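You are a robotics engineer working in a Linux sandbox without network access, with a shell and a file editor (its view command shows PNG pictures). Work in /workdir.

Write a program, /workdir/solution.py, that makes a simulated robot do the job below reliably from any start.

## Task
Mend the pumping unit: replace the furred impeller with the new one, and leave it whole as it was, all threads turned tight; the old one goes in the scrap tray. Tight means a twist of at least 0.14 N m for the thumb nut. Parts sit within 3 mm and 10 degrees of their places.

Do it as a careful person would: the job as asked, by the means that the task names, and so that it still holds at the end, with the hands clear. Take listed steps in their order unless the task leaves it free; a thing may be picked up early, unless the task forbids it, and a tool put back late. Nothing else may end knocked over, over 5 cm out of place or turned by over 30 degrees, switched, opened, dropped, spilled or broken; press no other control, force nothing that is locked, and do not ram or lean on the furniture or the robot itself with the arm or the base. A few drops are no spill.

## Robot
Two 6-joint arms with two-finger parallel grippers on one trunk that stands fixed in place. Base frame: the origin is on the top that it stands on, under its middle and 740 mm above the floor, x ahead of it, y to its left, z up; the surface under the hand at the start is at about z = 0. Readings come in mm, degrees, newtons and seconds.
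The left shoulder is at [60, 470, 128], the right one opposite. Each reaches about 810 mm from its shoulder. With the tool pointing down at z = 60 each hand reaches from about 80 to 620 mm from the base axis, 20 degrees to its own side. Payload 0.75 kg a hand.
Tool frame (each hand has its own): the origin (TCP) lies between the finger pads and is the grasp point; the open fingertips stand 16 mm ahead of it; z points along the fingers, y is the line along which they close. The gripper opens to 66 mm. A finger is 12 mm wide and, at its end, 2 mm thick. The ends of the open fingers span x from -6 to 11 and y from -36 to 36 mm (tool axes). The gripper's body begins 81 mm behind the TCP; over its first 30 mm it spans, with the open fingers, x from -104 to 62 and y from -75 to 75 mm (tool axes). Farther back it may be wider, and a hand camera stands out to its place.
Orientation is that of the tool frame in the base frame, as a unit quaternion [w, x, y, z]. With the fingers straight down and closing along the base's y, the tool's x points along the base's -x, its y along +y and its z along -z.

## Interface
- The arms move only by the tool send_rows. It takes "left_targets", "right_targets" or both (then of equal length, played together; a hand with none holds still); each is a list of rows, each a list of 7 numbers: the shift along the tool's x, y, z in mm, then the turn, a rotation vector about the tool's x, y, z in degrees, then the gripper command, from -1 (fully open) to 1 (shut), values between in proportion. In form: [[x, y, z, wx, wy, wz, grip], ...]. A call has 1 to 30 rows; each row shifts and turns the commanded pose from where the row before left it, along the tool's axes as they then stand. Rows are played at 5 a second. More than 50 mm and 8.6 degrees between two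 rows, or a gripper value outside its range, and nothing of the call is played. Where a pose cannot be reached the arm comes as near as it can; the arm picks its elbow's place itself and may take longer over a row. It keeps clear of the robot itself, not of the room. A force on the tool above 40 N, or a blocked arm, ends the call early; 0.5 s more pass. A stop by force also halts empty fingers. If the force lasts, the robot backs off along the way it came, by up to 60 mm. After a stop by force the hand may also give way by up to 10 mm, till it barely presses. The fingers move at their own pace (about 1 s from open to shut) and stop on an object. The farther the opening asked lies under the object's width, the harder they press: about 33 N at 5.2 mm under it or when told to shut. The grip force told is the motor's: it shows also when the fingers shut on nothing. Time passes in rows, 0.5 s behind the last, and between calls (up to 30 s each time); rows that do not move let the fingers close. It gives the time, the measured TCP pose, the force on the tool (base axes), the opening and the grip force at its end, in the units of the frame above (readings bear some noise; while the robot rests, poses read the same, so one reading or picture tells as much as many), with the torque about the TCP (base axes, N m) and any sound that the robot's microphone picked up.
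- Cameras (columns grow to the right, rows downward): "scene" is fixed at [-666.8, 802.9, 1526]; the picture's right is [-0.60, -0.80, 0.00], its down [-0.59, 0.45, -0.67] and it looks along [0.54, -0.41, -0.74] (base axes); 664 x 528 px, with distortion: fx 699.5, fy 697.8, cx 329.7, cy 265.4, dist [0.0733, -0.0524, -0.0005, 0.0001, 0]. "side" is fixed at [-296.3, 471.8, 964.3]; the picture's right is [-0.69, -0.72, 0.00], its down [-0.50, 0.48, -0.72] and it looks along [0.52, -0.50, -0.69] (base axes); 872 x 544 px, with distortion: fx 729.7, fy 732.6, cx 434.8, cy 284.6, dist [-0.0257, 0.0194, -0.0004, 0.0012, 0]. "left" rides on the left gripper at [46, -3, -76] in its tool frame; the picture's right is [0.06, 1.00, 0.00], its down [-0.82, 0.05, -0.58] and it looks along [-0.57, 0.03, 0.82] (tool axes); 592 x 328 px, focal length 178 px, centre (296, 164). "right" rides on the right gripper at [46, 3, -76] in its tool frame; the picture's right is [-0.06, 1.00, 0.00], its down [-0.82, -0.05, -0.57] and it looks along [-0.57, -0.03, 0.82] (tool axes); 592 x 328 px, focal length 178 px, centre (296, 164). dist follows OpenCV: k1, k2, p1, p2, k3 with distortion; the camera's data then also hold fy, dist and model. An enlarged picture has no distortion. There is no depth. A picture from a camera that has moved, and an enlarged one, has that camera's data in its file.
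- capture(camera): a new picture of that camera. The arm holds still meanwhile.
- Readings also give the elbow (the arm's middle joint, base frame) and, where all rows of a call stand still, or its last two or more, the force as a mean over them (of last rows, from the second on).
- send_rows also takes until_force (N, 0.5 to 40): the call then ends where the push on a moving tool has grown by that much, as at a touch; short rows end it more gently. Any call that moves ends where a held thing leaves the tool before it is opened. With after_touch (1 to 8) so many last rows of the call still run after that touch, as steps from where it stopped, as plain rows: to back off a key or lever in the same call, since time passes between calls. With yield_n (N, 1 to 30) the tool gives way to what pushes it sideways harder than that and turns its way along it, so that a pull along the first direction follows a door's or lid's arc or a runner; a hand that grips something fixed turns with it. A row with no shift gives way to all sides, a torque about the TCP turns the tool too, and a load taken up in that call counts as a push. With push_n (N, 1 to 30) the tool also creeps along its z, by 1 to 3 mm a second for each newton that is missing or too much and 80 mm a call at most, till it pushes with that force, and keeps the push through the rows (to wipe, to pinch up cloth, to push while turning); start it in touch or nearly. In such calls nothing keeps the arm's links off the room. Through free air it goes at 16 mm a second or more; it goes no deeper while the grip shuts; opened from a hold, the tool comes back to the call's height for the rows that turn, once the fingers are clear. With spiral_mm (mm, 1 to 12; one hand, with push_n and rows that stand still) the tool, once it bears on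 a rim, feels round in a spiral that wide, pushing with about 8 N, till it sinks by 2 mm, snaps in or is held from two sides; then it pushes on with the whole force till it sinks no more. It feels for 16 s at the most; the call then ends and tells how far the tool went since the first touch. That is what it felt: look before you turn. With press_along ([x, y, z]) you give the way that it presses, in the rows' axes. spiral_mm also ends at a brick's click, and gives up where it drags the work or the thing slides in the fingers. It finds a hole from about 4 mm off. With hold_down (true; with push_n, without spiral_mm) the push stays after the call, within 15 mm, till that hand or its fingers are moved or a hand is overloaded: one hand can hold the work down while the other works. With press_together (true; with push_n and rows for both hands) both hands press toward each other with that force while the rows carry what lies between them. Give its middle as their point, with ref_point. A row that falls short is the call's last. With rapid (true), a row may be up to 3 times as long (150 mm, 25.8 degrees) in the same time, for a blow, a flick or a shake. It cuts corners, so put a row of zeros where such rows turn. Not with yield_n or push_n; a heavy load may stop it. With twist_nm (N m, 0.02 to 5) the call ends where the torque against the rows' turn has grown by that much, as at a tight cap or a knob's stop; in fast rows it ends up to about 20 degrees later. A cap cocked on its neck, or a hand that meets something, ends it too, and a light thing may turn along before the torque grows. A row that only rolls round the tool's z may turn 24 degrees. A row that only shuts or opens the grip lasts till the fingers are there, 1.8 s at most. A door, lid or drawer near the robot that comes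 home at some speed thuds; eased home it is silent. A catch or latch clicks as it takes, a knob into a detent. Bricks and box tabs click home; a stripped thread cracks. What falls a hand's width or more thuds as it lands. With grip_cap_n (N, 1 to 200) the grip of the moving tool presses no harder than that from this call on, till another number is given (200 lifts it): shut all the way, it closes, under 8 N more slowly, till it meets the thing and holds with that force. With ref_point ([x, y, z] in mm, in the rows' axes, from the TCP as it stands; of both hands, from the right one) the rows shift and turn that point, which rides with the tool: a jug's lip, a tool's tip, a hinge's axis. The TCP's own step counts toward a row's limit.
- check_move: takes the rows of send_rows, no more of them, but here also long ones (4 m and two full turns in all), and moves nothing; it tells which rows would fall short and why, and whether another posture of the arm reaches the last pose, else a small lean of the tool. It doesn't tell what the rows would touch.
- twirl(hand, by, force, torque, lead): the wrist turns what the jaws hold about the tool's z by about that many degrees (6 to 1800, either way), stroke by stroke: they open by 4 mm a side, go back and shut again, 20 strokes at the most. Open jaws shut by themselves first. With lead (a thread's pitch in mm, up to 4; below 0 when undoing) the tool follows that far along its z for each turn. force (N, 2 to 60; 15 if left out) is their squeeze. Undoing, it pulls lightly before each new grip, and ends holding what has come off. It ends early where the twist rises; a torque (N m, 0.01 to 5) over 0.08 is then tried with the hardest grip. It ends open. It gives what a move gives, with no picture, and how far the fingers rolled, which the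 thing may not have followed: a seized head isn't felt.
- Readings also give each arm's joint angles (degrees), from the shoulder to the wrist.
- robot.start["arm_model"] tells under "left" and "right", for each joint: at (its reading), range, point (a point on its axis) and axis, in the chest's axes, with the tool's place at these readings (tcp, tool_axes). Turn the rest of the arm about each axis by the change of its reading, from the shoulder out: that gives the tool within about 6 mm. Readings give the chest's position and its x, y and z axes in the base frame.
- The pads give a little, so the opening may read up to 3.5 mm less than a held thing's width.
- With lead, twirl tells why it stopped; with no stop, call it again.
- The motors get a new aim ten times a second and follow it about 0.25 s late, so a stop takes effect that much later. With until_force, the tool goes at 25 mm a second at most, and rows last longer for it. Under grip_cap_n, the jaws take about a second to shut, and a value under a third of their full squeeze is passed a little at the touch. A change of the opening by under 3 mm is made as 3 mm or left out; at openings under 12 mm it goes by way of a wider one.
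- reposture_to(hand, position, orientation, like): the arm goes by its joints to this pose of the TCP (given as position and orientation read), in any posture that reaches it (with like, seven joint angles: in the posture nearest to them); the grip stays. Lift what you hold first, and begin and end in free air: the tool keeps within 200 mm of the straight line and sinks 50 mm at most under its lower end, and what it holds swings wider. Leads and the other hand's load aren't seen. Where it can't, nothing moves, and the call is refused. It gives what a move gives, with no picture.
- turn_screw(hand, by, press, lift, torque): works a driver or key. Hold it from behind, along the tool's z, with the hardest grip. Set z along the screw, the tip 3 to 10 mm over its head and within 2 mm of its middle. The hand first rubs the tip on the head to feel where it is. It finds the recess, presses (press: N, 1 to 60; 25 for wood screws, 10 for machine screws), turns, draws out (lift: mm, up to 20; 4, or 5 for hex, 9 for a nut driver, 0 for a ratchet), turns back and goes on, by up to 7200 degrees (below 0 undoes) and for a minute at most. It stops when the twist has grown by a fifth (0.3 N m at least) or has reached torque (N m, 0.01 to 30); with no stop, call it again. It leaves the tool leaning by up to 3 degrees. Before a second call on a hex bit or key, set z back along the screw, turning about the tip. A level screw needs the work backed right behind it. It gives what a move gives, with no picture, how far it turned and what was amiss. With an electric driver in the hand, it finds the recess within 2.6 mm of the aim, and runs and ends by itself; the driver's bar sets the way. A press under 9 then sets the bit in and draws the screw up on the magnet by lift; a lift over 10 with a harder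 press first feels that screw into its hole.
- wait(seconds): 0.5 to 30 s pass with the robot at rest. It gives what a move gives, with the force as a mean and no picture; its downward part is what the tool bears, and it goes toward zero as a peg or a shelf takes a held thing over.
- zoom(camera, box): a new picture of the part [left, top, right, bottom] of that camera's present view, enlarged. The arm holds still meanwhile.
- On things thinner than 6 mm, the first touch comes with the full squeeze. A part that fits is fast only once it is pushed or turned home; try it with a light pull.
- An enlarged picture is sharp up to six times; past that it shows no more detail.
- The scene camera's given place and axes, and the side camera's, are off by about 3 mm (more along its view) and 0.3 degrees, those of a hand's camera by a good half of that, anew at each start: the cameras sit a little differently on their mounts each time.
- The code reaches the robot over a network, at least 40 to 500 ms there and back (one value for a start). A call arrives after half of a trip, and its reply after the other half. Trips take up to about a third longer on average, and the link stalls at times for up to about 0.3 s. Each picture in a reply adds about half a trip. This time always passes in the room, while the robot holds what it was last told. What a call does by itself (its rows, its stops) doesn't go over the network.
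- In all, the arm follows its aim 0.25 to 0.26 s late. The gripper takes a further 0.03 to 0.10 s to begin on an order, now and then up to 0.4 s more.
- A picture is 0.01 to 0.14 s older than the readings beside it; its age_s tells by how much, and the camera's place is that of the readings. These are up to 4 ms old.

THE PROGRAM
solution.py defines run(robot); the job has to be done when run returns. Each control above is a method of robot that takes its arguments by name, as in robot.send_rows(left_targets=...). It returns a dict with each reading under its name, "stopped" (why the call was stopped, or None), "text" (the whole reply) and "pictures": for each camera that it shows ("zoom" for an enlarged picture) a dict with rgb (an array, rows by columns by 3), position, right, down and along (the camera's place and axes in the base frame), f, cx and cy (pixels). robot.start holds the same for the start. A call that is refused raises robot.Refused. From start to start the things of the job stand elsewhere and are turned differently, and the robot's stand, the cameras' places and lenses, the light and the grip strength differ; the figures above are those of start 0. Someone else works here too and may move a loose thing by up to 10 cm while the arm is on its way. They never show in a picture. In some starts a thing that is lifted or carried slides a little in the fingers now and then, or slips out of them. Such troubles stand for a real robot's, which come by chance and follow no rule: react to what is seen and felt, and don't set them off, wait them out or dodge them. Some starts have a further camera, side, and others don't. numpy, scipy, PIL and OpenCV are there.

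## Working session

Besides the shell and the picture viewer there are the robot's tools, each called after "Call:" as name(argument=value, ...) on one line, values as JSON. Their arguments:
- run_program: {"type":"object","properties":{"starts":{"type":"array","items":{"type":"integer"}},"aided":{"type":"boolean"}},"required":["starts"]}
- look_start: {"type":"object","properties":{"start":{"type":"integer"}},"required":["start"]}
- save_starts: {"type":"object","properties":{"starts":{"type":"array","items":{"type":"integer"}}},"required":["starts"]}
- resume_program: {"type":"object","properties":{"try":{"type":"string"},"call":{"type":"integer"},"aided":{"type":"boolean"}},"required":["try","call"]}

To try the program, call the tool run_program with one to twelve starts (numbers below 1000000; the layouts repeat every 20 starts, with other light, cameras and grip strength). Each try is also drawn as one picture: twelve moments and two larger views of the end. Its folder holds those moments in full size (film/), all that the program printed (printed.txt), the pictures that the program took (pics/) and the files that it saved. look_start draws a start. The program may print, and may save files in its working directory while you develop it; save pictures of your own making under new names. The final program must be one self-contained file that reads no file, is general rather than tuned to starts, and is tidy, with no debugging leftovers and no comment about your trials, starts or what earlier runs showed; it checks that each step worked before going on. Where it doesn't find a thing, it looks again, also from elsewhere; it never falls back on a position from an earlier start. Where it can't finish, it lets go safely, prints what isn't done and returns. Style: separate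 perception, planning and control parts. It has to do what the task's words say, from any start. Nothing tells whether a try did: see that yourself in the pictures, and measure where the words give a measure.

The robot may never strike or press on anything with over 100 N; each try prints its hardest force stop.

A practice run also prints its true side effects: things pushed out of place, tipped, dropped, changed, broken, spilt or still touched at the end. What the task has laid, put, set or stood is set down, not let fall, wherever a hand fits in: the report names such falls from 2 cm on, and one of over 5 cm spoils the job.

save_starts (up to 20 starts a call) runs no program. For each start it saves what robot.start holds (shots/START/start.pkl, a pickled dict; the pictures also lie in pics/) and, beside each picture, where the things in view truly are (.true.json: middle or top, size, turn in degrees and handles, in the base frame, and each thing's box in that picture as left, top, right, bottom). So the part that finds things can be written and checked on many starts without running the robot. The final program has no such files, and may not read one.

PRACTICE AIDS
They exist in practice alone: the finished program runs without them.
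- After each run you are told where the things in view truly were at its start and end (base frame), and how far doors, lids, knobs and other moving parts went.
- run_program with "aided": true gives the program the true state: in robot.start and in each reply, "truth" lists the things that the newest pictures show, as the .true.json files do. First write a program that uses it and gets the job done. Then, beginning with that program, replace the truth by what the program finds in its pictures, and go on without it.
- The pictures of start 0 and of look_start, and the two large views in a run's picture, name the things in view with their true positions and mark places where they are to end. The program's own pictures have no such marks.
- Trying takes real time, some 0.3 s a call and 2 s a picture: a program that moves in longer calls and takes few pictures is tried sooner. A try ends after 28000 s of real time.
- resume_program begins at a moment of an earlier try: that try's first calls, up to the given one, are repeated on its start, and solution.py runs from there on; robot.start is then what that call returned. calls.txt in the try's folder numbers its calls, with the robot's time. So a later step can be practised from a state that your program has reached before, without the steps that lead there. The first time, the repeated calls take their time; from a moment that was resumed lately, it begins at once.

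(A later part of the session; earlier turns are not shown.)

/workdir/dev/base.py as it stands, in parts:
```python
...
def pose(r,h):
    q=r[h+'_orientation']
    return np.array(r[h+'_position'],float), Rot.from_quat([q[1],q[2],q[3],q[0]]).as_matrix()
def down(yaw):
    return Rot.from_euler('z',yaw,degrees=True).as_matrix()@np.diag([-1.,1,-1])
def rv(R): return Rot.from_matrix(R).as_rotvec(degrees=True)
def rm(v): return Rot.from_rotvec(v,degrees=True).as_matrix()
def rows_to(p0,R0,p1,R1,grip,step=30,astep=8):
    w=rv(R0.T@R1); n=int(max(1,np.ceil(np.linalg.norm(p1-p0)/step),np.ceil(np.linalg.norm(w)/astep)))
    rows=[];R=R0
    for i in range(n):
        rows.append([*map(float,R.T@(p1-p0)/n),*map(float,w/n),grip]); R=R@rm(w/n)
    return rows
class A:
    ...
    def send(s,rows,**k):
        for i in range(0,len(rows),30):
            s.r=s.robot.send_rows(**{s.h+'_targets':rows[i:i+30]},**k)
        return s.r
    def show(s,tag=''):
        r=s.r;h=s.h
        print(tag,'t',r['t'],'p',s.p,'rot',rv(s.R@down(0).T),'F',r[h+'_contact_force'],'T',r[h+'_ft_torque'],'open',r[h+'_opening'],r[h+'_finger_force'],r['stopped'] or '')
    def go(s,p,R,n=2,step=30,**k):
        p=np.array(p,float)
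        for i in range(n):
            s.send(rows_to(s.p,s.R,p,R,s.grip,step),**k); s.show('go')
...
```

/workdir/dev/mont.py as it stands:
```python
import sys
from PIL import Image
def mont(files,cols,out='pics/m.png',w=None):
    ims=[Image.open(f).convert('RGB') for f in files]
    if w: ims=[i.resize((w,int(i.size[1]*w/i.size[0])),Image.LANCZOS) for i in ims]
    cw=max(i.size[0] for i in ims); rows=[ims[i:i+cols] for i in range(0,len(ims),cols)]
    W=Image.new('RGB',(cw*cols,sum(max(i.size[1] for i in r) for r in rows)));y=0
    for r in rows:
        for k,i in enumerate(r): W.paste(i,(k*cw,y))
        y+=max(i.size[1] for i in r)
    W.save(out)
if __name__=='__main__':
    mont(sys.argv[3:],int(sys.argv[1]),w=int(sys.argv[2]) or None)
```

```bash
cd /workdir; grep -E '^(go|up|jaw)' runs/005_start9/printed.txt | cut -c1-170; python3 dev/mont.py 3 600 runs/005_start9/{b1,b2,b3,b2s,b3s,b3z}.png
```

```text
go t 3.4 p [295.9  96.2 299.7] rot [-0.34 -0.23  0.69] F [-5.6, 11.4, -8.4] T [-0.28, -0.08, -0.03] open 65.9 0.1 
go t 4.7 p [299.   92.8 228.2] rot [0.92 0.69 0.69] F [6.7, -11.5, 4.0] T [0.24, 0.09, 0.05] open 65.9 0.1 
go t 5.7 p [297.1  98.3 238.3] rot [-0.57 -0.11  0.69] F [6.5, -10.3, 4.4] T [0.2, 0.06, 0.05] open 65.9 0.0 
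go t 7.4 p [297.9  98.4 205.8] rot [-0.92  0.23  0.8 ] F [5.5, -9.8, 3.8] T [0.24, 0.11, 0.01] open 65.9 0.0 
go t 8.4 p [298.   98.2 205.8] rot [-1.03  0.11  0.8 ] F [2.5, -3.8, -0.2] T [0.2, 0.07, -0.01] open 65.9 0.1 
jaw t 11.2 p [298.   98.7 206. ] rot [-0.8  -0.11  0.92] F [2.9, -2.9, -0.3] T [0.13, -0.04, 0.07] open 32.8 19.1 
up t 12.9 p [298.   98.7 206. ] rot [-0.92 -0.11  0.92] F [0.3, 1.7, -8.0] T [-0.05, -0.11, 0.08] open 32.8 18.1 
up t 14.1 p [297.9  98.3 209.5] rot [-1.15 -0.11  0.57] F [-1.4, 0.9, -4.2] T [-0.2, -0.21, 0.01] open 32.8 18.7 
up t 15.1 p [297.8  98.1 212.9] rot [-1.26 -0.11  0.57] F [-1.3, 1.5, -5.4] T [-0.15, -0.21, 0.02] open 32.8 18.2 
up t 16.1 p [297.6  98.5 215.9] rot [-1.26 -0.11  0.57] F [-2.3, 1.8, -5.9] T [-0.23, -0.22, 0.02] open 32.8 18.8 
go t 18.2 p [294.5  99.4 281.2] rot [-2.18 -0.8   0.46] F [-6.1, 9.3, -6.9] T [-0.22, -0.07, -0.06] open 32.8 18.6 
go t 21.6 p [297.9 255.5 277.1] rot [0.   0.92 1.15] F [7.0, -5.0, 4.4] T [0.2, 0.14, 0.04] open 32.8 19.3 
go t 23.8 p [298.2 262.4  96.7] rot [-1.6  -0.92  0.8 ] F [0.7, -0.5, 3.4] T [0.2, 0.16, 0.03] open 32.8 18.4 
go t 24.8 p [296.4 261.4  89.5] rot [-1.03 -0.11  0.46] F [-0.4, 1.0, 2.0] T [0.1, 0.25, 0.03] open 32.8 18.8 
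go t 26.9 p [298.5 258.5  70.9] rot [-1.15 -0.23  0.57] F [-1.8, 1.2, -1.0] T [-0.27, -0.32, -0.02] open 32.8 18.4 stopped in row 6 (left hand): the force on the tool cha
jaw t 28.4 p [297.4 259.8  71.1] rot [-0.69  0.23  0.57] F [-2.9, 2.6, -1.6] T [-0.14, -0.24, -0.02] open 65.9 0.1 
go t 30.1 p [296.1 257.9 142. ] rot [0.11 1.15 0.92] F [1.3, 0.7, -5.5] T [-0.19, -0.22, -0.01] open 65.9 0.1 
go t 31.9 p [296.9 261.8 280.6] rot [-0.8  -0.34  0.57] F [0.0, -1.1, -3.9] T [-0.15, -0.17, 0.01] open 65.9 0.1 
go t 34.0 p [293.8  99.8 290.8] rot [-1.6  -1.15  0.69] F [-4.9, 10.5, -7.3] T [-0.2, -0.09, -0.06] open 65.9 0.1 
go t 35.4 p [298.8  94.5 215.2] rot [0.34 0.8  0.69] F [3.6, -7.0, 3.4] T [0.23, 0.09, 0.05] open 65.9 0.1 
go t 36.4 p [297.8  96.5 213.6] rot [-0.11  0.34  0.69] F [7.8, -9.7, 4.1] T [0.21, 0.21, -0.02] open 65.9 0.1 
```

View /workdir/pics/m.png

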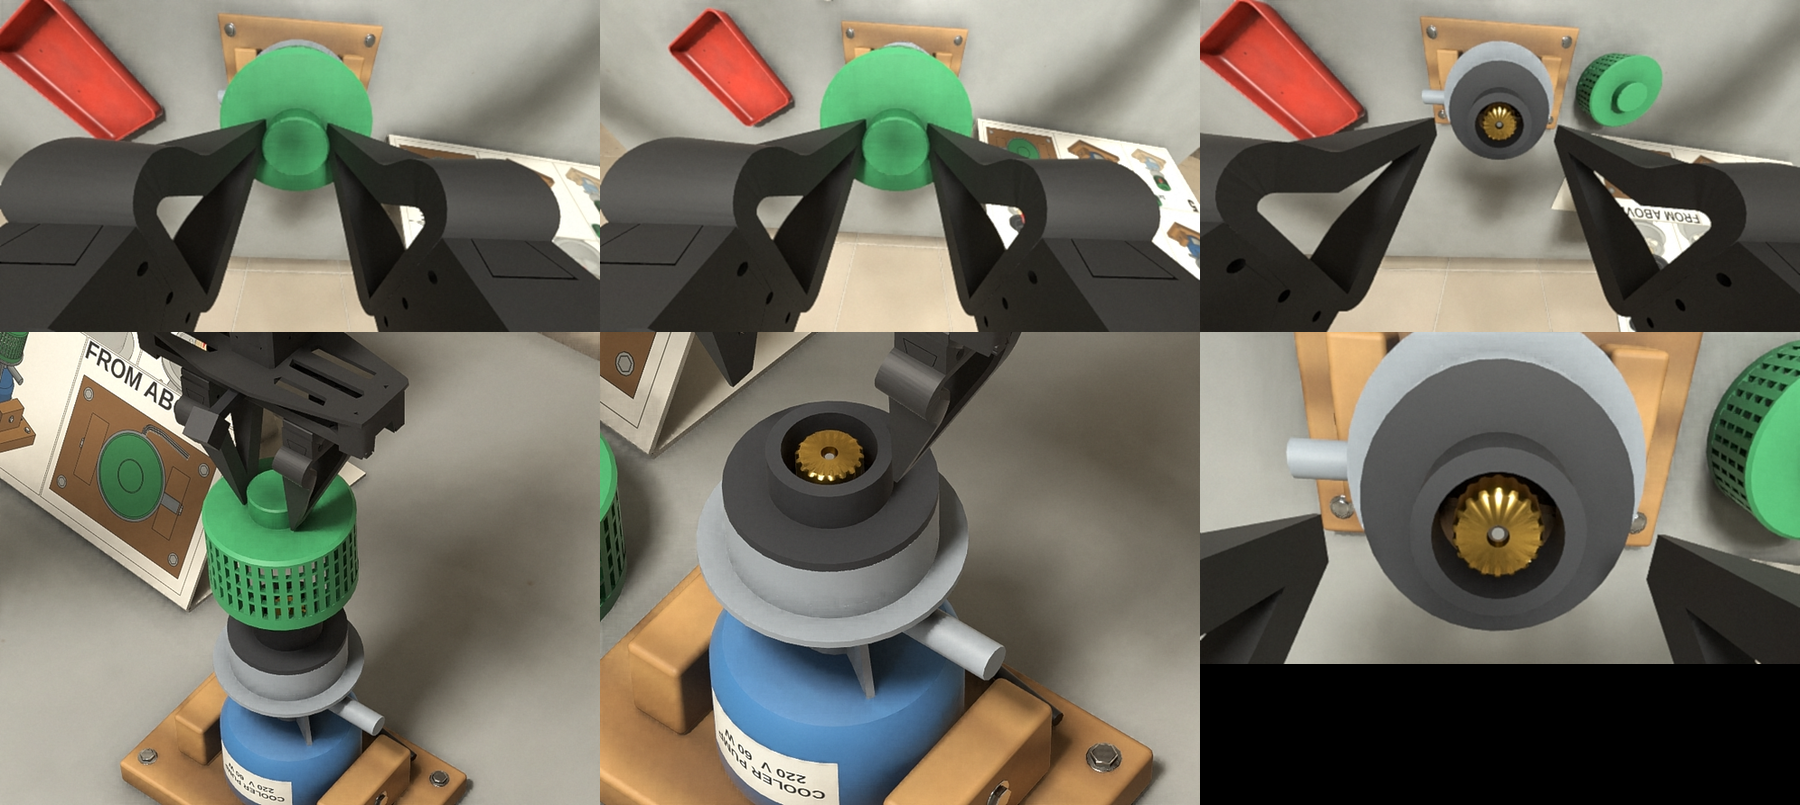

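```bash
cd /workdir; cat > dev/e4.py <<'E'
def run(robot):
    rng=np.random.default_rng(1)
    log=[]
    for h,s in [('left',1),('right',-1)]:
        a=A(robot,h)
        a.r=robot.wait(seconds=0.5)
        cp,cR=a.p,a.R
        def to(p,R,step=30,hold=0):
            nonlocal cp,cR
            a.send(rows_to(cp,cR,np.array(p,float),R,-1,step)+[[0,0,0,0,0,0,-1]]*hold); cp,cR=np.array(p,float),R
            log.append((h,cp,cR,{k:v for k,v in a.r.items() if k not in('pictures','text','truth')}))
        base=np.array([200,s*180,300.])
        to(base,down(0))
        for i in range(14):
            to(base+rng.uniform(-1,1,3)*[50,40,25],rm(rng.uniform(-1,1,3)*[5,5,20])@down(0),hold=2)
        for i in range(25):
            to(cp+rng.uniform(-1,1,3)*3,rm(rng.uniform(-1,1,3)*.7)@cR,hold=2)
        for i in range(3): to(cp,cR,hold=5)
        to([250,s*400,330],down(0))
    pickle.dump((robot.start['arm_model'],log),open('log.pkl','wb'))
E
cat dev/base.py dev/e4.py > solution.py
```

```text
(no output)
```

Call:
run_program(starts=[0,13])

```text
start 0: the program ran to its end; ended at 129 s after 90 calls; force stops 0; side effects: none; picture: runs/006_start0/film.png
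truly, at the start (base frame, mm): new impeller middle [332.0, -177.0, 11.0], turned -7.0 degrees; inlet cover middle [250.0, 0.0, 166.0], turned -90.0 degrees; strainer middle [250.0, 0.0, 168.0], turned -90.0 degrees; scrap top [282.0, -312.0, 4.0], turned -79.0 degrees; leaflet middle [431.0, 332.0, 133.0], turned -85.0 degrees; scrap tray middle [282.0, -312.0, 13.0], turned -79.0 degrees
truly, at the end (base frame, mm): new impeller middle [332.0, -177.0, 11.0], turned -7.0 degrees; inlet cover middle [250.0, 0.0, 166.0], turned -90.0 degrees; strainer middle [250.0, 0.0, 168.0], turned -90.0 degrees; scrap top [282.0, -312.0, 4.0], turned -79.0 degrees; leaflet middle [431.0, 332.0, 133.0], turned -85.0 degrees; scrap tray middle [282.0, -312.0, 13.0], turned -79.0 degrees

start 13: the program ran to its end; ended at 146 s after 90 calls; force stops 0; side effects: none; picture: runs/006_start13/film.png
truly, at the start (base frame, mm): new impeller middle [345.0, -74.0, 11.0], turned 129.0 degrees; inlet cover middle [250.0, -50.0, 166.0], turned -90.0 degrees; strainer middle [250.0, -50.0, 168.0], turned -90.0 degrees; scrap top [164.0, -258.0, 4.0], turned -121.0 degrees; scrap tray middle [164.0, -258.0, 13.0], turned -121.0 degrees
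truly, at the end (base frame, mm): new impeller middle [345.0, -74.0, 11.0], turned 129.0 degrees; inlet cover middle [250.0, -50.0, 166.0], turned -90.0 degrees; strainer middle [250.0, -50.0, 168.0], turned -90.0 degrees; scrap top [164.0, -258.0, 4.0], turned -121.0 degrees; scrap tray middle [164.0, -258.0, 13.0], turned -121.0 degrees
```

```bash
cd /workdir; cat > dev/kin0.py <<'E'
exec(open('dev/base.py').read())
J=[0,1,3,4,5,6]
class Kin:
    def __init__(s,m,chest):
        s.at=np.array(m['at'])[J]; s.pt=np.array(m['point'])[J]+chest; s.ax=np.array(m['axis'])[J]; s.ax/=np.linalg.norm(s.ax,axis=1)[:,None]
        s.tcp=np.array(m['tcp'])+chest; s.R0=Rot.from_matrix(np.array(m['tool_axes']).T).as_matrix()
    def fk(s,q):
        R=np.eye(3);t=np.zeros(3);A=[];P=[]
        for i in range(6):
            A.append(R@s.ax[i]);P.append(R@s.pt[i]+t)
            Q=rm(s.ax[i]*(q[i]-s.at[i])); t=t+R@(s.pt[i]-Q@s.pt[i]); R=R@Q
        p=R@s.tcp+t;A=np.array(A);P=np.array(P)
        return p,R@s.R0,np.vstack([np.cross(A,p-P).T*np.pi/180,A.T])
    def ik(s,p,R,q):
        q=np.array(q,float)
        for i in range(12):
            p1,R1,Jm=s.fk(q); q+=np.linalg.solve(Jm,np.r_[p-p1,rv(R@R1.T)])
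        return q
if __name__=='__main__':
  import matplotlib; matplotlib.use('Agg'); import matplotlib.pyplot as plt
  fig,ax=plt.subplots(4,6,figsize=(18,10));row=0
  for run in ['006_start0','006_start13']:
    am,log=pickle.load(open(f'runs/{run}/log.pkl','rb'))
    for h in ['left','right']:
        K=Kin(am[h],np.array([0,0,128.]))
        E=[];T=[];fe=[];Q=[]
        for hh,cp,cR,r in log:
            if hh!=h: continue
            q=np.array(r[h+'_joint angles'])[J]; p,R=pose(r,h)
            p1,R1,Jm=K.fk(q); fe.append(np.r_[p-p1,rv(R@R1.T)])
            qm=K.ik(p,R,q); qc=K.ik(cp,cR,q); E.append(qc-qm);Q.append(qm)
            F=r.get(h+'_mean force',r[h+'_contact_force'])
            T.append(-(Jm[:3].T@F*180/np.pi/1000+Jm[3:].T@r[h+'_ft_torque']))
        E=np.array(E);T=np.array(T);Q=np.array(Q)
        print(run,h,'fk',np.mean(fe,0),np.std(fe,0))
        for j in range(6): 
            ax[row,j].plot(E[:15,j],T[:15,j],'r.');ax[row,j].plot(E[15:,j],T[15:,j],'b.-',lw=.3);ax[row,j].grid()
        if row==0: print(np.c_[np.diff(Q,axis=0),E[1:]])
        row+=1
  plt.tight_layout();plt.savefig('pics/m.png',dpi=80)
E
python3 dev/kin0.py
```

```text
Traceback (most recent call last):
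  File "/workdir/dev/kin0.py", line 20, in <module>
    import matplotlib; matplotlib.use('Agg'); import matplotlib.pyplot as plt
    ^^^^^^^^^^^^^^^^^
ModuleNotFoundError: No module named 'matplotlib'
```

View /workdir/pics/m.png

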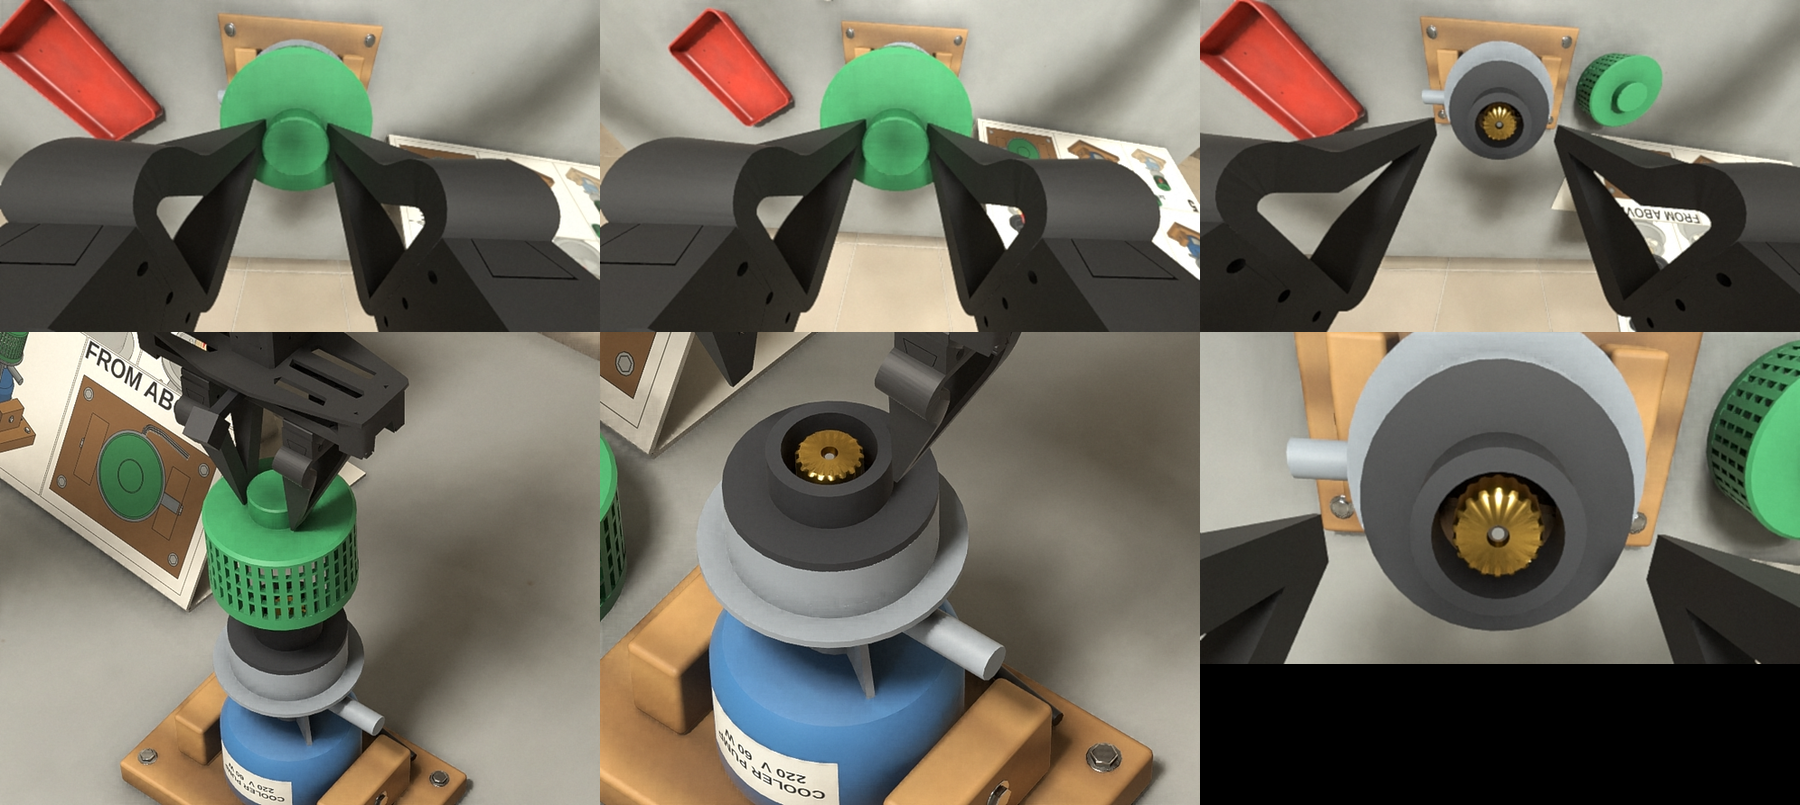

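```bash
cd /workdir; cat > dev/plot.py <<'E'
import numpy as np, cv2
def panel(series,w=260,h=190,title=''):
    im=np.full((h,w,3),255,np.uint8)
    X=np.concatenate([s[0] for s in series]);Y=np.concatenate([s[1] for s in series])
    x0,x1,y0,y1=X.min(),X.max()+1e-9,Y.min(),Y.max()+1e-9
    f=lambda x,y:(int(10+(x-x0)/(x1-x0)*(w-20)),int(h-16-(y-y0)/(y1-y0)*(h-32)))
    if x0<0<x1: cv2.line(im,f(0,y0),f(0,y1),(200,200,200))
    if y0<0<y1: cv2.line(im,f(x0,0),f(x1,0),(200,200,200))
    for x,y,c,line in series:
        P=[f(a,b) for a,b in zip(x,y)]
        for i,p in enumerate(P):
            cv2.circle(im,p,2,c,-1)
            if line and i: cv2.line(im,P[i-1],p,c,1)
    cv2.putText(im,f'{title} y {y0:.2f}..{y1:.2f}',(2,11),0,.38,(0,0,0));cv2.putText(im,f'x {x0:.2f}..{x1:.2f}',(2,h-3),0,.38,(0,0,0))
    cv2.rectangle(im,(0,0),(w-1,h-1),(0,0,0));return im
def grid(ps,cols,out='pics/m.png'):
    ps=list(ps)
    while len(ps)%cols: ps.append(np.zeros_like(ps[0]))
    cv2.imwrite(out,np.vstack([np.hstack(ps[i:i+cols]) for i in range(0,len(ps),cols)]))
E
python3 - <<'E'
s=open('dev/kin0.py').read()
s=s.replace("  import matplotlib; matplotlib.use('Agg'); import matplotlib.pyplot as plt\n  fig,ax=plt.subplots(4,6,figsize=(18,10));row=0","  from plot import *; ps=[];row=0")
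s=s.replace("ax[row,j].plot(E[:15,j],T[:15,j],'r.');ax[row,j].plot(E[15:,j],T[15:,j],'b.-',lw=.3);ax[row,j].grid()","ps.append(panel([(E[:15,j],T[:15,j],(0,0,255),0),(E[15:,j],T[15:,j],(255,0,0),0)]))")
s=s.replace("plt.tight_layout();plt.savefig('pics/m.png',dpi=80)","grid(ps,6)")
open('dev/kin0.py','w').write(s)
E
python3 dev/kin0.py
```

```text
006_start0 left fk [ 0.03  0.02  0.04 -0.01 -0.   -0.01] [0.21 0.2  0.23 0.07 0.05 0.06]
[[  0.06  -2.71   7.65  -3.83  -0.95  -3.44  -0.88  -1.77   0.08   0.48  -0.02  -1.05]
 [ -6.91   4.59  -9.57   8.18  -1.77  -1.05  -0.36   0.76  -1.95   0.9    0.5   -0.07]
 [ 10.66  -7.9   11.37  -7.49  -1.84   3.96  -0.76  -0.82  -0.96   0.48   0.19  -0.72]
 [  2.45   6.15 -11.91   3.12   4.38  26.01  -0.41   0.38  -1.14   0.78   0.31  -0.21]
 [-12.63   0.11   2.02  -2.32  -3.2  -13.62  -1.03  -0.8    0.15   0.61   0.06  -0.78]
 [  8.34   7.65  -9.98   2.58   8.27   7.07  -0.33   0.33  -0.98   0.63   0.48  -0.36]
 [  4.48 -12.66  16.99   1.87  -9.94   2.15  -0.41  -1.44  -0.18   0.75   0.13  -0.39]
 [ -6.01   9.92 -15.59  -2.06   8.36 -10.31  -0.59   0.24  -1.12   0.53   0.81  -0.65]
 [  6.22  -8.7   11.82  -3.73  -0.18   7.02  -0.07  -1.66   0.38   0.39   0.19   0.03]
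 [ -0.38  11.8  -15.63   5.7    5.58 -11.79  -0.58  -0.02  -0.79   0.93   0.6   -0.45]
 [ -0.97   0.15   0.77   0.07  -2.48  -8.68  -0.46   0.01   0.25   0.64  -0.18  -0.4 ]
 [  2.41  -7.21   8.75  -7.03  -0.39   7.82  -0.67  -2.38   1.2    0.37  -0.12  -0.17]
 [-14.59   1.08  -0.2    8.35  -8.38   5.3   -0.74   0.35  -0.76   0.72  -0.18  -0.37]
 [ -2.94  -2.47   3.07   0.31   3.16 -30.62  -0.57  -1.4    0.08   0.58   0.45  -0.67]
 [ -0.11  -0.05  -0.2    0.1    0.5   -0.53  -0.56  -0.94  -0.54   0.62  -0.11  -0.46]
 [ -0.02  -0.06  -0.03   0.12  -0.56  -0.    -0.6   -0.99  -0.26   0.63  -0.43  -0.65]
 [  0.02  -0.02  -0.    -0.01  -0.14  -0.1   -0.35  -1.14   0.05   0.63  -0.07  -0.36]
 [ -0.1   -0.06  -0.11  -0.     0.19  -0.66  -0.78  -0.93  -0.35   0.84   0.03  -0.59]
 [ -0.45   0.09  -0.17   0.22  -0.32  -0.29  -0.65  -1.     0.1    0.68  -0.64  -0.3 ]
 [  0.06  -0.07   0.06  -0.11  -0.39   0.02  -0.8   -0.45  -0.31   1.05  -0.32  -0.42]
 [ -0.54   0.02  -0.06   0.49  -0.12  -0.31  -0.6   -0.78  -0.18   0.63  -0.12  -0.61]
 [  0.47  -0.01   0.23  -0.03  -0.58   0.44  -0.5   -1.08   0.18   0.57  -0.24  -0.44]
 [ -0.23  -0.07   0.03  -0.14   0.38  -0.01  -0.79  -0.63  -0.61   0.61   0.13  -0.32]
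 [ -0.22   0.02  -0.05   0.04  -0.69  -0.23  -0.55  -0.79   0.08   0.26   0.11  -0.72]
 [  0.05   0.02   0.31  -0.47   0.04  -0.76  -0.68  -0.88   0.08   0.55   0.2   -0.57]
 [ -0.02  -0.11   0.07  -0.75  -0.02   0.17  -0.55  -0.38  -0.21   0.56   0.09  -0.48]
 [  0.27   0.02   0.05  -0.25   0.01   0.56  -0.21  -0.41   0.05   0.36   0.01   0.13]
 [  0.     0.04   0.04  -0.16   0.07   0.44  -0.46  -0.77   0.32   0.55  -0.39   0.05]
 [  0.    -0.04   0.08  -0.    -0.04   0.    -0.7   -1.33   0.6    0.85  -0.11  -0.28]
 [ -0.33   0.01   0.78   0.61  -0.25  -0.11  -0.61  -1.29   0.34   0.8   -0.03  -0.59]
 [  0.18  -0.04   0.16  -0.74   0.    -0.2   -0.42  -1.06   0.28   0.63  -0.27  -0.5 ]
 [ -0.14   0.05  -0.28   0.09   0.32   0.01  -0.72  -0.2   -0.81   0.81   0.27  -0.66]
 [ -0.04   0.01  -0.03   0.     0.02  -0.04  -0.67  -0.79   0.39   0.71  -0.51  -0.71]
 [ -0.09  -0.1    0.32   0.66  -0.25  -0.08  -0.34  -0.61  -0.08   0.47  -0.1   -0.14]
 [ -0.77   0.     0.02   0.5    0.01  -0.9   -0.35  -0.53  -0.28   0.5    0.06  -0.24]
 [  0.12  -0.03   0.46  -0.24  -0.01  -0.05  -0.29  -0.99  -0.26   0.53   0.41   0.14]
 [  0.84  -0.04   0.07  -0.32   0.08   1.7   -0.23  -1.1   -0.39   0.37   0.24  -0.14]
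 [  0.55  -0.01   0.43  -0.46   0.08   0.1   -0.2   -1.37  -0.12   0.39  -0.2   -0.3 ]
 [  0.56  -0.23   0.58  -0.02  -0.7    0.87  -0.08  -1.24  -0.24   0.29   0.08   0.1 ]
 [  0.01  -0.06   0.08  -0.    -0.02   0.01  -0.08  -1.18  -0.32   0.29   0.1    0.1 ]
 [  0.    -0.03   0.05  -0.    -0.02   0.    -0.09  -1.15  -0.37   0.29   0.12   0.09]
 [  0.01  -0.05   0.06   0.    -0.     0.01  -0.1   -1.1   -0.43   0.29   0.13   0.09]
 [-32.63 -18.78   9.63  -2.64   8.66 -22.49  -1.79  -0.42  -0.29   0.27   0.73  -1.36]]
006_start0 right fk [ 0.04 -0.06  0.1   0.01 -0.01 -0.01] [0.19 0.23 0.22 0.07 0.06 0.06]
006_start13 left fk [ 0.05  0.02  0.08 -0.   -0.01  0.01] [0.22 0.2  0.24 0.06 0.05 0.06]
006_start13 right fk [ 0.03  0.11 -0.07  0.01  0.   -0.01] [0.21 0.16 0.23 0.06 0.06 0.07]
```

View /workdir/pics/m.png

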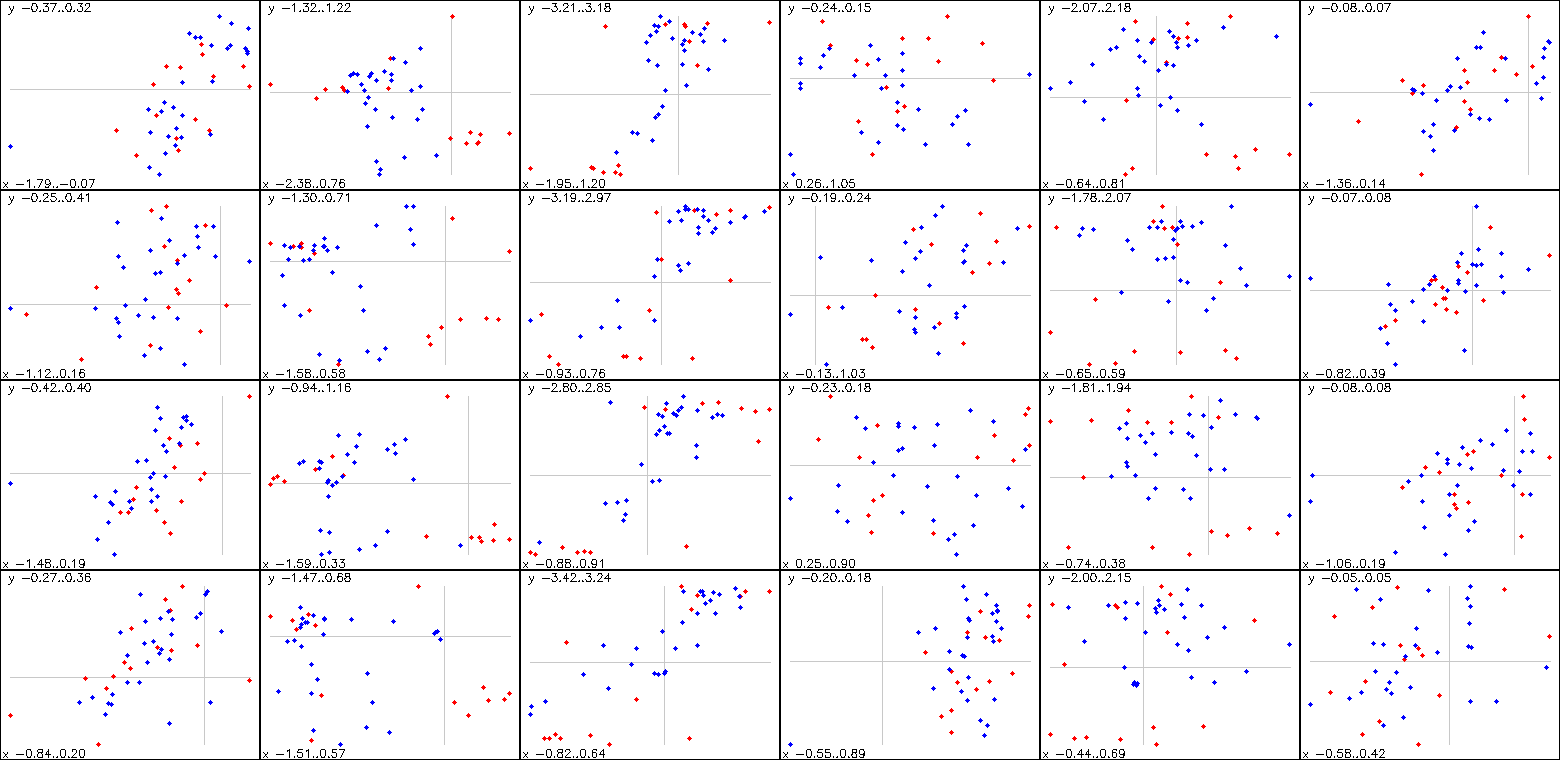

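```bash
cd /workdir; cat > dev/kin1.py <<'E'
__name__='x'
exec(open('dev/kin0.py').read())
from plot import *; ps=[]
for run in ['006_start0','006_start13']:
    am,log=pickle.load(open(f'runs/{run}/log.pkl','rb'))
    st=pickle.load(open(f"shots/{run.split('start')[1]}/start.pkl",'rb'))
    for h in ['left','right']:
        K=Kin(am[h],np.array([0,0,128.]))
        p0,R0=pose(st,h); print(p0,rv(R0@down(0).T))
        D=down(0)@R0.T
        E=[];T=[];Q=[]
        for hh,cp,cR,r in log:
            if hh!=h: continue
            cp=p0+D@(cp-p0);cR=D@cR
            q=np.array(r[h+'_joint angles'])[J]; p,R=pose(r,h)
            p1,R1,Jm=K.fk(q)
            qm=K.ik(p,R,q); qc=K.ik(cp,cR,q); E.append(qc-qm);Q.append(qm)
            F=np.array(r.get(h+'_mean force',r[h+'_contact_force'])); M=np.array(r[h+'_ft_torque'])
            Mw=M+np.cross(R[:,2]*0.2,F)
            t=-(Jm[:3].T@F*180/np.pi/1000+Jm[3:].T@(M-np.cross(R[:,2]*0.2,F)))
            T.append(t)
        E=np.array(E);T=np.array(T);Q=np.array(Q)
        for j in range(6): ps.append(panel([(E[:15,j],T[:15,j],(0,0,255),0),(E[15:,j],T[15:,j],(255,0,0),0)]))
grid(ps,6)
E
python3 dev/kin1.py
```

```text
[300.2 470.5 326.3] [ 0.11  0.34 -0.11]
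[ 237.6 -345.   386.8] [-0.34  0.34  0.  ]
[300.4 470.6 325.9] [-0.11  0.46  0.  ]
[ 322.7 -360.1  329.8] [-0.11  0.46  0.  ]
```

View /workdir/pics/m.png

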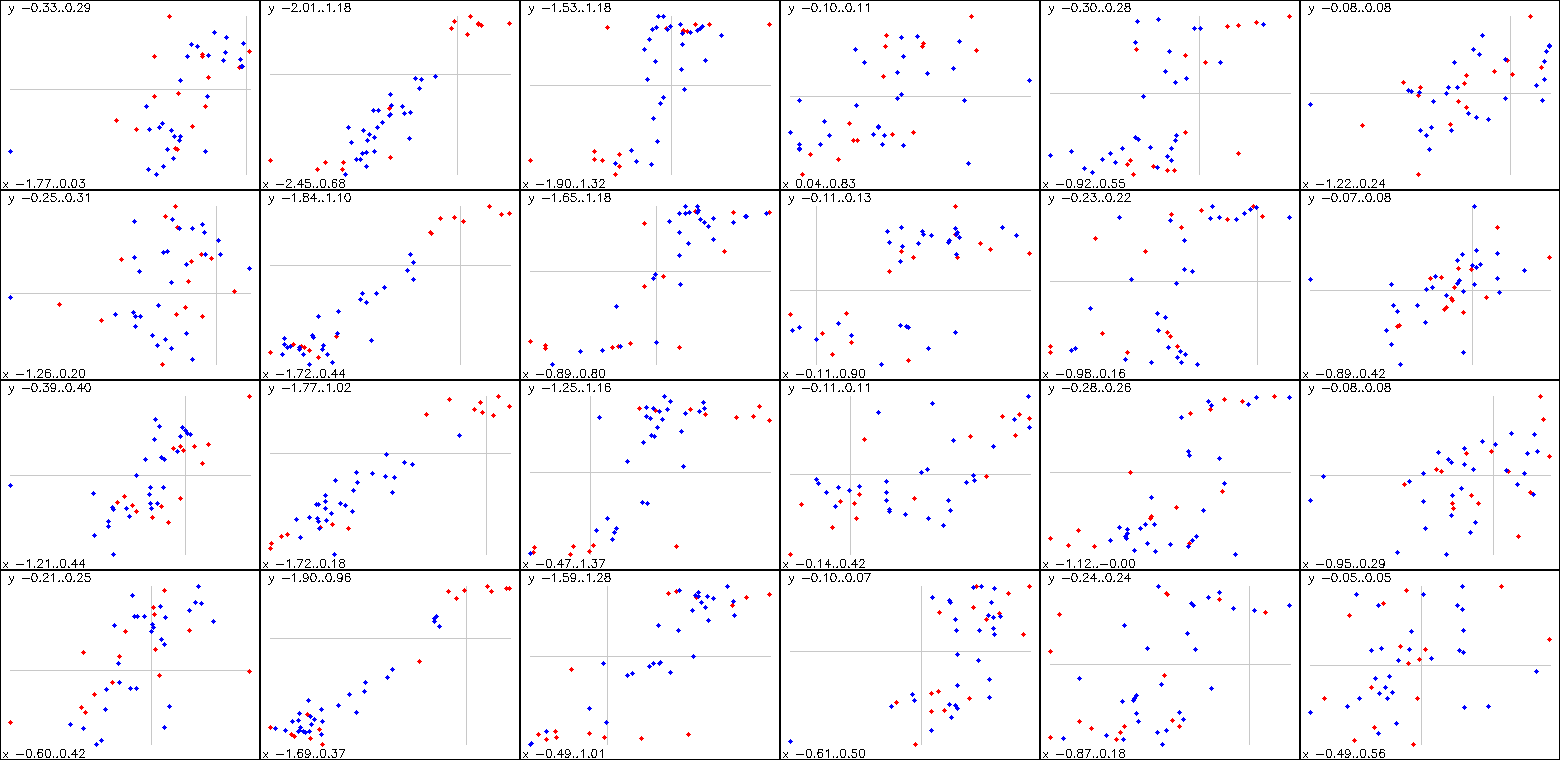

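```bash
cd /workdir; cat > dev/e5.py <<'E'
def run(robot):
    a=A(robot,'left')
    a.go([250,150,280],down(0),n=1)
    Z=[[0,0,0,0,0,0,-1]]
    for d,n in [(5,1),(5,4),(0.5,1),(0.1,1)]:
        for i in range(4):
            a.send([[0,0,d,0,0,0,-1]]*n); a.show(f'+{d}x{n}')
            a.send([[0,0,-d,0,0,0,-1]]*n); a.show(f'-{d}x{n}')
    for i in range(12):
        a.send([[0,0,1,0,0,0,-1]]); a.show('+1')
    for i in range(4):
        a.send([[0,0,3,0,0,0,-1],[0,0,-3,0,0,0,-1]]); a.show('+-3')
    for i in range(3):
        a.send(Z*10); a.show('0')
E
cat dev/base.py dev/e5.py > solution.py
```

```text
(no output)
```

Call:
run_program(starts=[0])

```text
start 0: the program ran to its end; ended at 57 s after 52 calls; force stops 0; side effects: none; picture: runs/007_start0/film.png
truly, at the start (base frame, mm): new impeller middle [332.0, -177.0, 11.0], turned -7.0 degrees; inlet cover middle [250.0, 0.0, 166.0], turned -90.0 degrees; strainer middle [250.0, 0.0, 168.0], turned -90.0 degrees; scrap top [282.0, -312.0, 4.0], turned -79.0 degrees; leaflet middle [431.0, 332.0, 133.0], turned -85.0 degrees; scrap tray middle [282.0, -312.0, 13.0], turned -79.0 degrees
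truly, at the end (base frame, mm): new impeller middle [332.0, -177.0, 11.0], turned -7.0 degrees; inlet cover middle [250.0, 0.0, 166.0], turned -90.0 degrees; strainer middle [250.0, 0.0, 168.0], turned -90.0 degrees; scrap top [282.0, -312.0, 4.0], turned -79.0 degrees; leaflet middle [431.0, 332.0, 133.0], turned -85.0 degrees; scrap tray middle [282.0, -312.0, 13.0], turned -79.0 degrees
pen 65.9 0.0 
-0.1x1 t 32.8 p [249.7 149.6 277.1] rot [ 0.8  -0.23 -0.11] F [-3.3, 4.5, -3.2] T [-0.05, -0.02, -0.01] open 65.9 0.0 
+0.1x1 t 33.7 p [249.8 149.5 277.2] rot [ 0.69 -0.23 -0.11] F [-1.3, 2.5, -1.3] T [-0.06, 0.0, -0.01] open 65.9 0.0 
-0.1x1 t 34.5 p [249.8 149.5 277.2] rot [ 0.69 -0.23 -0.11] F [-1.5, 2.1, -0.7] T [-0.04, -0.03, -0.01] open 65.9 0.1 
+1 t 35.3 p [249.8 149.5 277.2] rot [ 0.69 -0.23 -0.11] F [-0.5, 1.6, -1.0] T [-0.06, 0.04, 0.01] open 65.9 0.0 
+1 t 36.1 p [249.7 149.6 276.8] rot [ 0.8  -0.11 -0.11] F [2.0, -4.4, 6.0] T [0.2, 0.14, 0.04] open 65.9 0.1 
+1 t 37.0 p [249.9 149.7 274.4] rot [ 0.92 -0.11 -0.11] F [2.8, -5.5, 6.4] T [0.2, 0.13, -0.01] open 65.9 0.1 
+1 t 37.8 p [249.8 149.6 272.9] rot [ 0.92 -0.11 -0.11] F [1.7, -5.2, 6.1] T [0.21, 0.14, 0.02] open 65.9 0.0 
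+1 t 38.6 p [250.  149.2 271.4] rot [ 0.92 -0.11 -0.11] F [2.6, -5.2, 5.1] T [0.18, 0.12, 0.01] open 65.9 0.1 
+1 t 39.4 p [250.3 148.9 270.4] rot [ 0.92 -0.11 -0.11] F [3.0, -5.1, 5.6] T [0.2, 0.13, -0.02] open 65.9 0.0 
+1 t 40.3 p [250.4 148.9 270.2] rot [ 0.92 -0.11 -0.11] F [2.0, -4.2, 5.6] T [0.23, 0.15, 0.03] open 65.9 0.1 
+1 t 41.1 p [250.2 149.4 267.5] rot [ 1.03  0.   -0.11] F [3.7, -5.7, 5.3] T [0.2, 0.14, -0.02] open 65.9 0.2 
+1 t 41.9 p [250.1 148.9 267. ] rot [ 1.03 -0.11 -0.11] F [3.6, -5.5, 5.5] T [0.24, 0.16, -0.03] open 65.9 0.0 
+1 t 42.7 p [250.1 148.7 266.7] rot [ 0.92 -0.11 -0.11] F [2.9, -5.0, 4.4] T [0.23, 0.19, 0.02] open 65.9 0.1 
+1 t 43.6 p [250.6 148.6 265.8] rot [ 0.92 -0.11 -0.11] F [2.1, -5.1, 4.6] T [0.21, 0.15, -0.01] open 65.9 0.1 
+1 t 44.4 p [250.6 148.6 265.4] rot [ 0.92 -0.11 -0.11] F [2.8, -5.0, 4.5] T [0.22, 0.13, 0.02] open 65.9 0.1 
+-3 t 45.4 p [250.4 148.6 262.7] rot [ 1.03 -0.11 -0.11] F [0.0, -0.2, 0.5] T [-0.05, -0.03, 0.05] open 65.9 0.1 
+-3 t 46.6 p [250.5 148.3 262.6] rot [ 0.92 -0.11 -0.11] F [0.1, 0.6, -1.1] T [-0.1, -0.02, -0.03] open 65.9 0.1 
+-3 t 47.6 p [250.5 148.3 262.6] rot [ 0.92 -0.11 -0.11] F [-0.3, 1.0, -1.1] T [-0.1, -0.03, -0.05] open 65.9 0.0 
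+-3 t 48.7 p [250.4 148.5 262.5] rot [ 0.92 -0.11 -0.11] F [-1.7, 2.2, -3.6] T [-0.25, -0.09, -0.05] open 65.9 0.0 
0 t 51.3 p [250.5 148.5 262.9] rot [ 0.92 -0.11 -0.11] F [-0.3, 1.4, -2.5] T [-0.19, -0.09, 0.01] open 65.9 0.0 
0 t 54.0 p [250.5 148.6 263.2] rot [ 0.92 -0.11 -0.11] F [-0.5, 1.3, -1.7] T [-0.17, -0.1, 0.03] open 65.9 0.0 
0 t 56.6 p [250.5 148.5 263.4] rot [ 0.92 -0.11 -0.11] F [-0.6, 0.5, -2.0] T [-0.16, -0.08, 0.0] open 65.9 0.0
```

```bash
cd /workdir; cut -c1-150 runs/007_start0/printed.txt | sed 's/open.*//'
```

```text
go t 3.0 p [250.1 152.5 277.4] rot [0.8  0.11 0.  ] F [-4.9, 9.1, -6.4] T [-0.04, 0.04, -0.02] 
+5x1 t 3.8 p [250.4 149.2 276. ] rot [ 0.34 -0.23 -0.11] F [2.1, -0.9, 4.1] T [0.18, 0.19, -0.03] 
-5x1 t 4.6 p [250.  150.2 275.5] rot [ 0.69 -0.11 -0.11] F [-3.5, 6.7, -6.6] T [-0.23, -0.1, -0.04] 
+5x1 t 5.4 p [250.5 149.3 273.6] rot [ 0.46 -0.23 -0.11] F [2.9, -3.0, 4.8] T [0.21, 0.18, -0.04] 
-5x1 t 6.3 p [249.7 150.2 274.4] rot [ 0.92  0.   -0.11] F [-4.1, 8.0, -7.4] T [-0.24, -0.09, -0.01] 
+5x1 t 7.1 p [250.  149.6 274.2] rot [ 0.57 -0.23 -0.11] F [1.9, -3.8, 6.1] T [0.23, 0.14, -0.04] 
-5x1 t 7.9 p [249.6 150.3 276. ] rot [ 0.69 -0.11 -0.23] F [-3.6, 8.3, -7.3] T [-0.27, -0.09, -0.02] 
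+5x1 t 8.8 p [249.7 149.  274. ] rot [ 0.57 -0.23 -0.23] F [3.4, -3.3, 5.2] T [0.2, 0.15, -0.08] 
-5x1 t 9.6 p [249.2 149.8 275.7] rot [ 0.69 -0.11 -0.11] F [-3.5, 7.8, -7.8] T [-0.25, -0.11, -0.03] 
+5x4 t 11.1 p [250.6 147.9 257.3] rot [ 0.92 -0.11 -0.11] F [1.4, -4.7, 4.5] T [0.2, 0.15, -0.01] 
-5x4 t 12.5 p [249.4 149.8 275.8] rot [ 0.69 -0.11 -0.11] F [-5.0, 7.3, -7.4] T [-0.23, -0.09, 0.02] 
+5x4 t 14.0 p [250.6 147.8 257.9] rot [ 0.8  -0.11 -0.11] F [1.8, -5.1, 5.1] T [0.22, 0.12, 0.02] 
-5x4 t 15.4 p [249.6 149.9 276.1] rot [ 0.8  -0.11 -0.11] F [-4.1, 7.0, -7.7] T [-0.27, -0.1, -0.03] 
+5x4 t 16.8 p [250.6 147.7 257.6] rot [ 0.92 -0.11 -0.11] F [2.9, -5.6, 5.1] T [0.19, 0.11, 0.04] 
-5x4 t 18.3 p [249.4 150.4 274.3] rot [ 1.03  0.   -0.11] F [-3.3, 6.7, -6.4] T [-0.25, -0.1, 0.02] 
+5x4 t 19.7 p [250.4 148.5 257. ] rot [ 1.03  0.   -0.11] F [3.4, -5.9, 4.4] T [0.19, 0.16, 0.0] 
-5x4 t 21.1 p [249.2 150.9 273.9] rot [ 1.03  0.11 -0.11] F [-3.4, 6.3, -6.5] T [-0.29, -0.12, 0.0] 
+0.5x1 t 22.0 p [249.3 150.3 274.8] rot [ 1.03  0.   -0.11] F [-3.3, 6.2, -6.7] T [-0.18, -0.09, 0.0] 
-0.5x1 t 22.8 p [249.6 150.2 276. ] rot [ 0.92 -0.11 -0.11] F [-4.4, 7.5, -6.6] T [-0.22, -0.14, 0.01] 
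+0.5x1 t 23.6 p [249.7 150.2 276.2] rot [ 0.92 -0.11 -0.11] F [-1.3, 2.3, -2.2] T [-0.03, -0.02, -0.02] 
-0.5x1 t 24.5 p [249.7 150.1 276.3] rot [ 0.8  -0.11 -0.11] F [-4.0, 6.4, -5.1] T [-0.09, -0.05, -0.02] 
+0.5x1 t 25.3 p [249.8 150.  276.5] rot [ 0.8  -0.11 -0.11] F [-3.2, 5.5, -4.6] T [-0.12, -0.03, 0.01] 
-0.5x1 t 26.1 p [249.8 150.  276.5] rot [ 0.8  -0.11 -0.11] F [-1.9, 3.5, -2.9] T [-0.11, -0.05, -0.01] 
+0.5x1 t 27.0 p [249.6 150.  276.7] rot [ 0.8  -0.11 -0.11] F [-2.1, 3.9, -1.9] T [-0.06, -0.08, 0.01] 
-0.5x1 t 27.8 p [249.6 149.9 276.8] rot [ 0.8  -0.11 -0.11] F [-2.9, 7.9, -7.1] T [-0.19, -0.1, -0.02] 
+0.1x1 t 28.6 p [249.7 149.8 277. ] rot [ 0.8  -0.23 -0.11] F [-2.7, 3.6, -3.6] T [-0.16, -0.09, 0.01] 
-0.1x1 t 29.5 p [249.7 149.7 277.1] rot [ 0.8  -0.23 -0.11] F [-1.9, 3.9, -2.8] T [-0.19, -0.05, 0.03] 
+0.1x1 t 30.3 p [249.7 149.7 277.1] rot [ 0.8  -0.23 -0.11] F [-1.8, 2.4, -1.4] T [0.01, 0.03, 0.02] 
-0.1x1 t 31.1 p [249.7 149.7 277.1] rot [ 0.8  -0.23 -0.11] F [-1.1, 2.1, -0.8] T [0.03, 0.02, 0.0] 
+0.1x1 t 32.0 p [249.7 149.6 277.1] rot [ 0.8  -0.23 -0.11] F [-1.4, 1.6, 0.3] T [0.0, 0.03, 0.0] 
-0.1x1 t 32.8 p [249.7 149.6 277.1] rot [ 0.8  -0.23 -0.11] F [-3.3, 4.5, -3.2] T [-0.05, -0.02, -0.01] 
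+0.1x1 t 33.7 p [249.8 149.5 277.2] rot [ 0.69 -0.23 -0.11] F [-1.3, 2.5, -1.3] T [-0.06, 0.0, -0.01] 
-0.1x1 t 34.5 p [249.8 149.5 277.2] rot [ 0.69 -0.23 -0.11] F [-1.5, 2.1, -0.7] T [-0.04, -0.03, -0.01] 
+1 t 35.3 p [249.8 149.5 277.2] rot [ 0.69 -0.23 -0.11] F [-0.5, 1.6, -1.0] T [-0.06, 0.04, 0.01] 
+1 t 36.1 p [249.7 149.6 276.8] rot [ 0.8  -0.11 -0.11] F [2.0, -4.4, 6.0] T [0.2, 0.14, 0.04] 
+1 t 37.0 p [249.9 149.7 274.4] rot [ 0.92 -0.11 -0.11] F [2.8, -5.5, 6.4] T [0.2, 0.13, -0.01] 
+1 t 37.8 p [249.8 149.6 272.9] rot [ 0.92 -0.11 -0.11] F [1.7, -5.2, 6.1] T [0.21, 0.14, 0.02] 
+1 t 38.6 p [250.  149.2 271.4] rot [ 0.92 -0.11 -0.11] F [2.6, -5.2, 5.1] T [0.18, 0.12, 0.01] 
+1 t 39.4 p [250.3 148.9 270.4] rot [ 0.92 -0.11 -0.11] F [3.0, -5.1, 5.6] T [0.2, 0.13, -0.02] 
+1 t 40.3 p [250.4 148.9 270.2] rot [ 0.92 -0.11 -0.11] F [2.0, -4.2, 5.6] T [0.23, 0.15, 0.03] 
+1 t 41.1 p [250.2 149.4 267.5] rot [ 1.03  0.   -0.11] F [3.7, -5.7, 5.3] T [0.2, 0.14, -0.02] 
+1 t 41.9 p [250.1 148.9 267. ] rot [ 1.03 -0.11 -0.11] F [3.6, -5.5, 5.5] T [0.24, 0.16, -0.03] 
+1 t 42.7 p [250.1 148.7 266.7] rot [ 0.92 -0.11 -0.11] F [2.9, -5.0, 4.4] T [0.23, 0.19, 0.02] 
+1 t 43.6 p [250.6 148.6 265.8] rot [ 0.92 -0.11 -0.11] F [2.1, -5.1, 4.6] T [0.21, 0.15, -0.01] 
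+1 t 44.4 p [250.6 148.6 265.4] rot [ 0.92 -0.11 -0.11] F [2.8, -5.0, 4.5] T [0.22, 0.13, 0.02] 
+-3 t 45.4 p [250.4 148.6 262.7] rot [ 1.03 -0.11 -0.11] F [0.0, -0.2, 0.5] T [-0.05, -0.03, 0.05] 
+-3 t 46.6 p [250.5 148.3 262.6] rot [ 0.92 -0.11 -0.11] F [0.1, 0.6, -1.1] T [-0.1, -0.02, -0.03] 
+-3 t 47.6 p [250.5 148.3 262.6] rot [ 0.92 -0.11 -0.11] F [-0.3, 1.0, -1.1] T [-0.1, -0.03, -0.05] 
+-3 t 48.7 p [250.4 148.5 262.5] rot [ 0.92 -0.11 -0.11] F [-1.7, 2.2, -3.6] T [-0.25, -0.09, -0.05] 
0 t 51.3 p [250.5 148.5 262.9] rot [ 0.92 -0.11 -0.11] F [-0.3, 1.4, -2.5] T [-0.19, -0.09, 0.01] 
0 t 54.0 p [250.5 148.6 263.2] rot [ 0.92 -0.11 -0.11] F [-0.5, 1.3, -1.7] T [-0.17, -0.1, 0.03] 
0 t 56.6 p [250.5 148.5 263.4] rot [ 0.92 -0.11 -0.11] F [-0.6, 0.5, -2.0] T [-0.16, -0.08, 0.0] 
```

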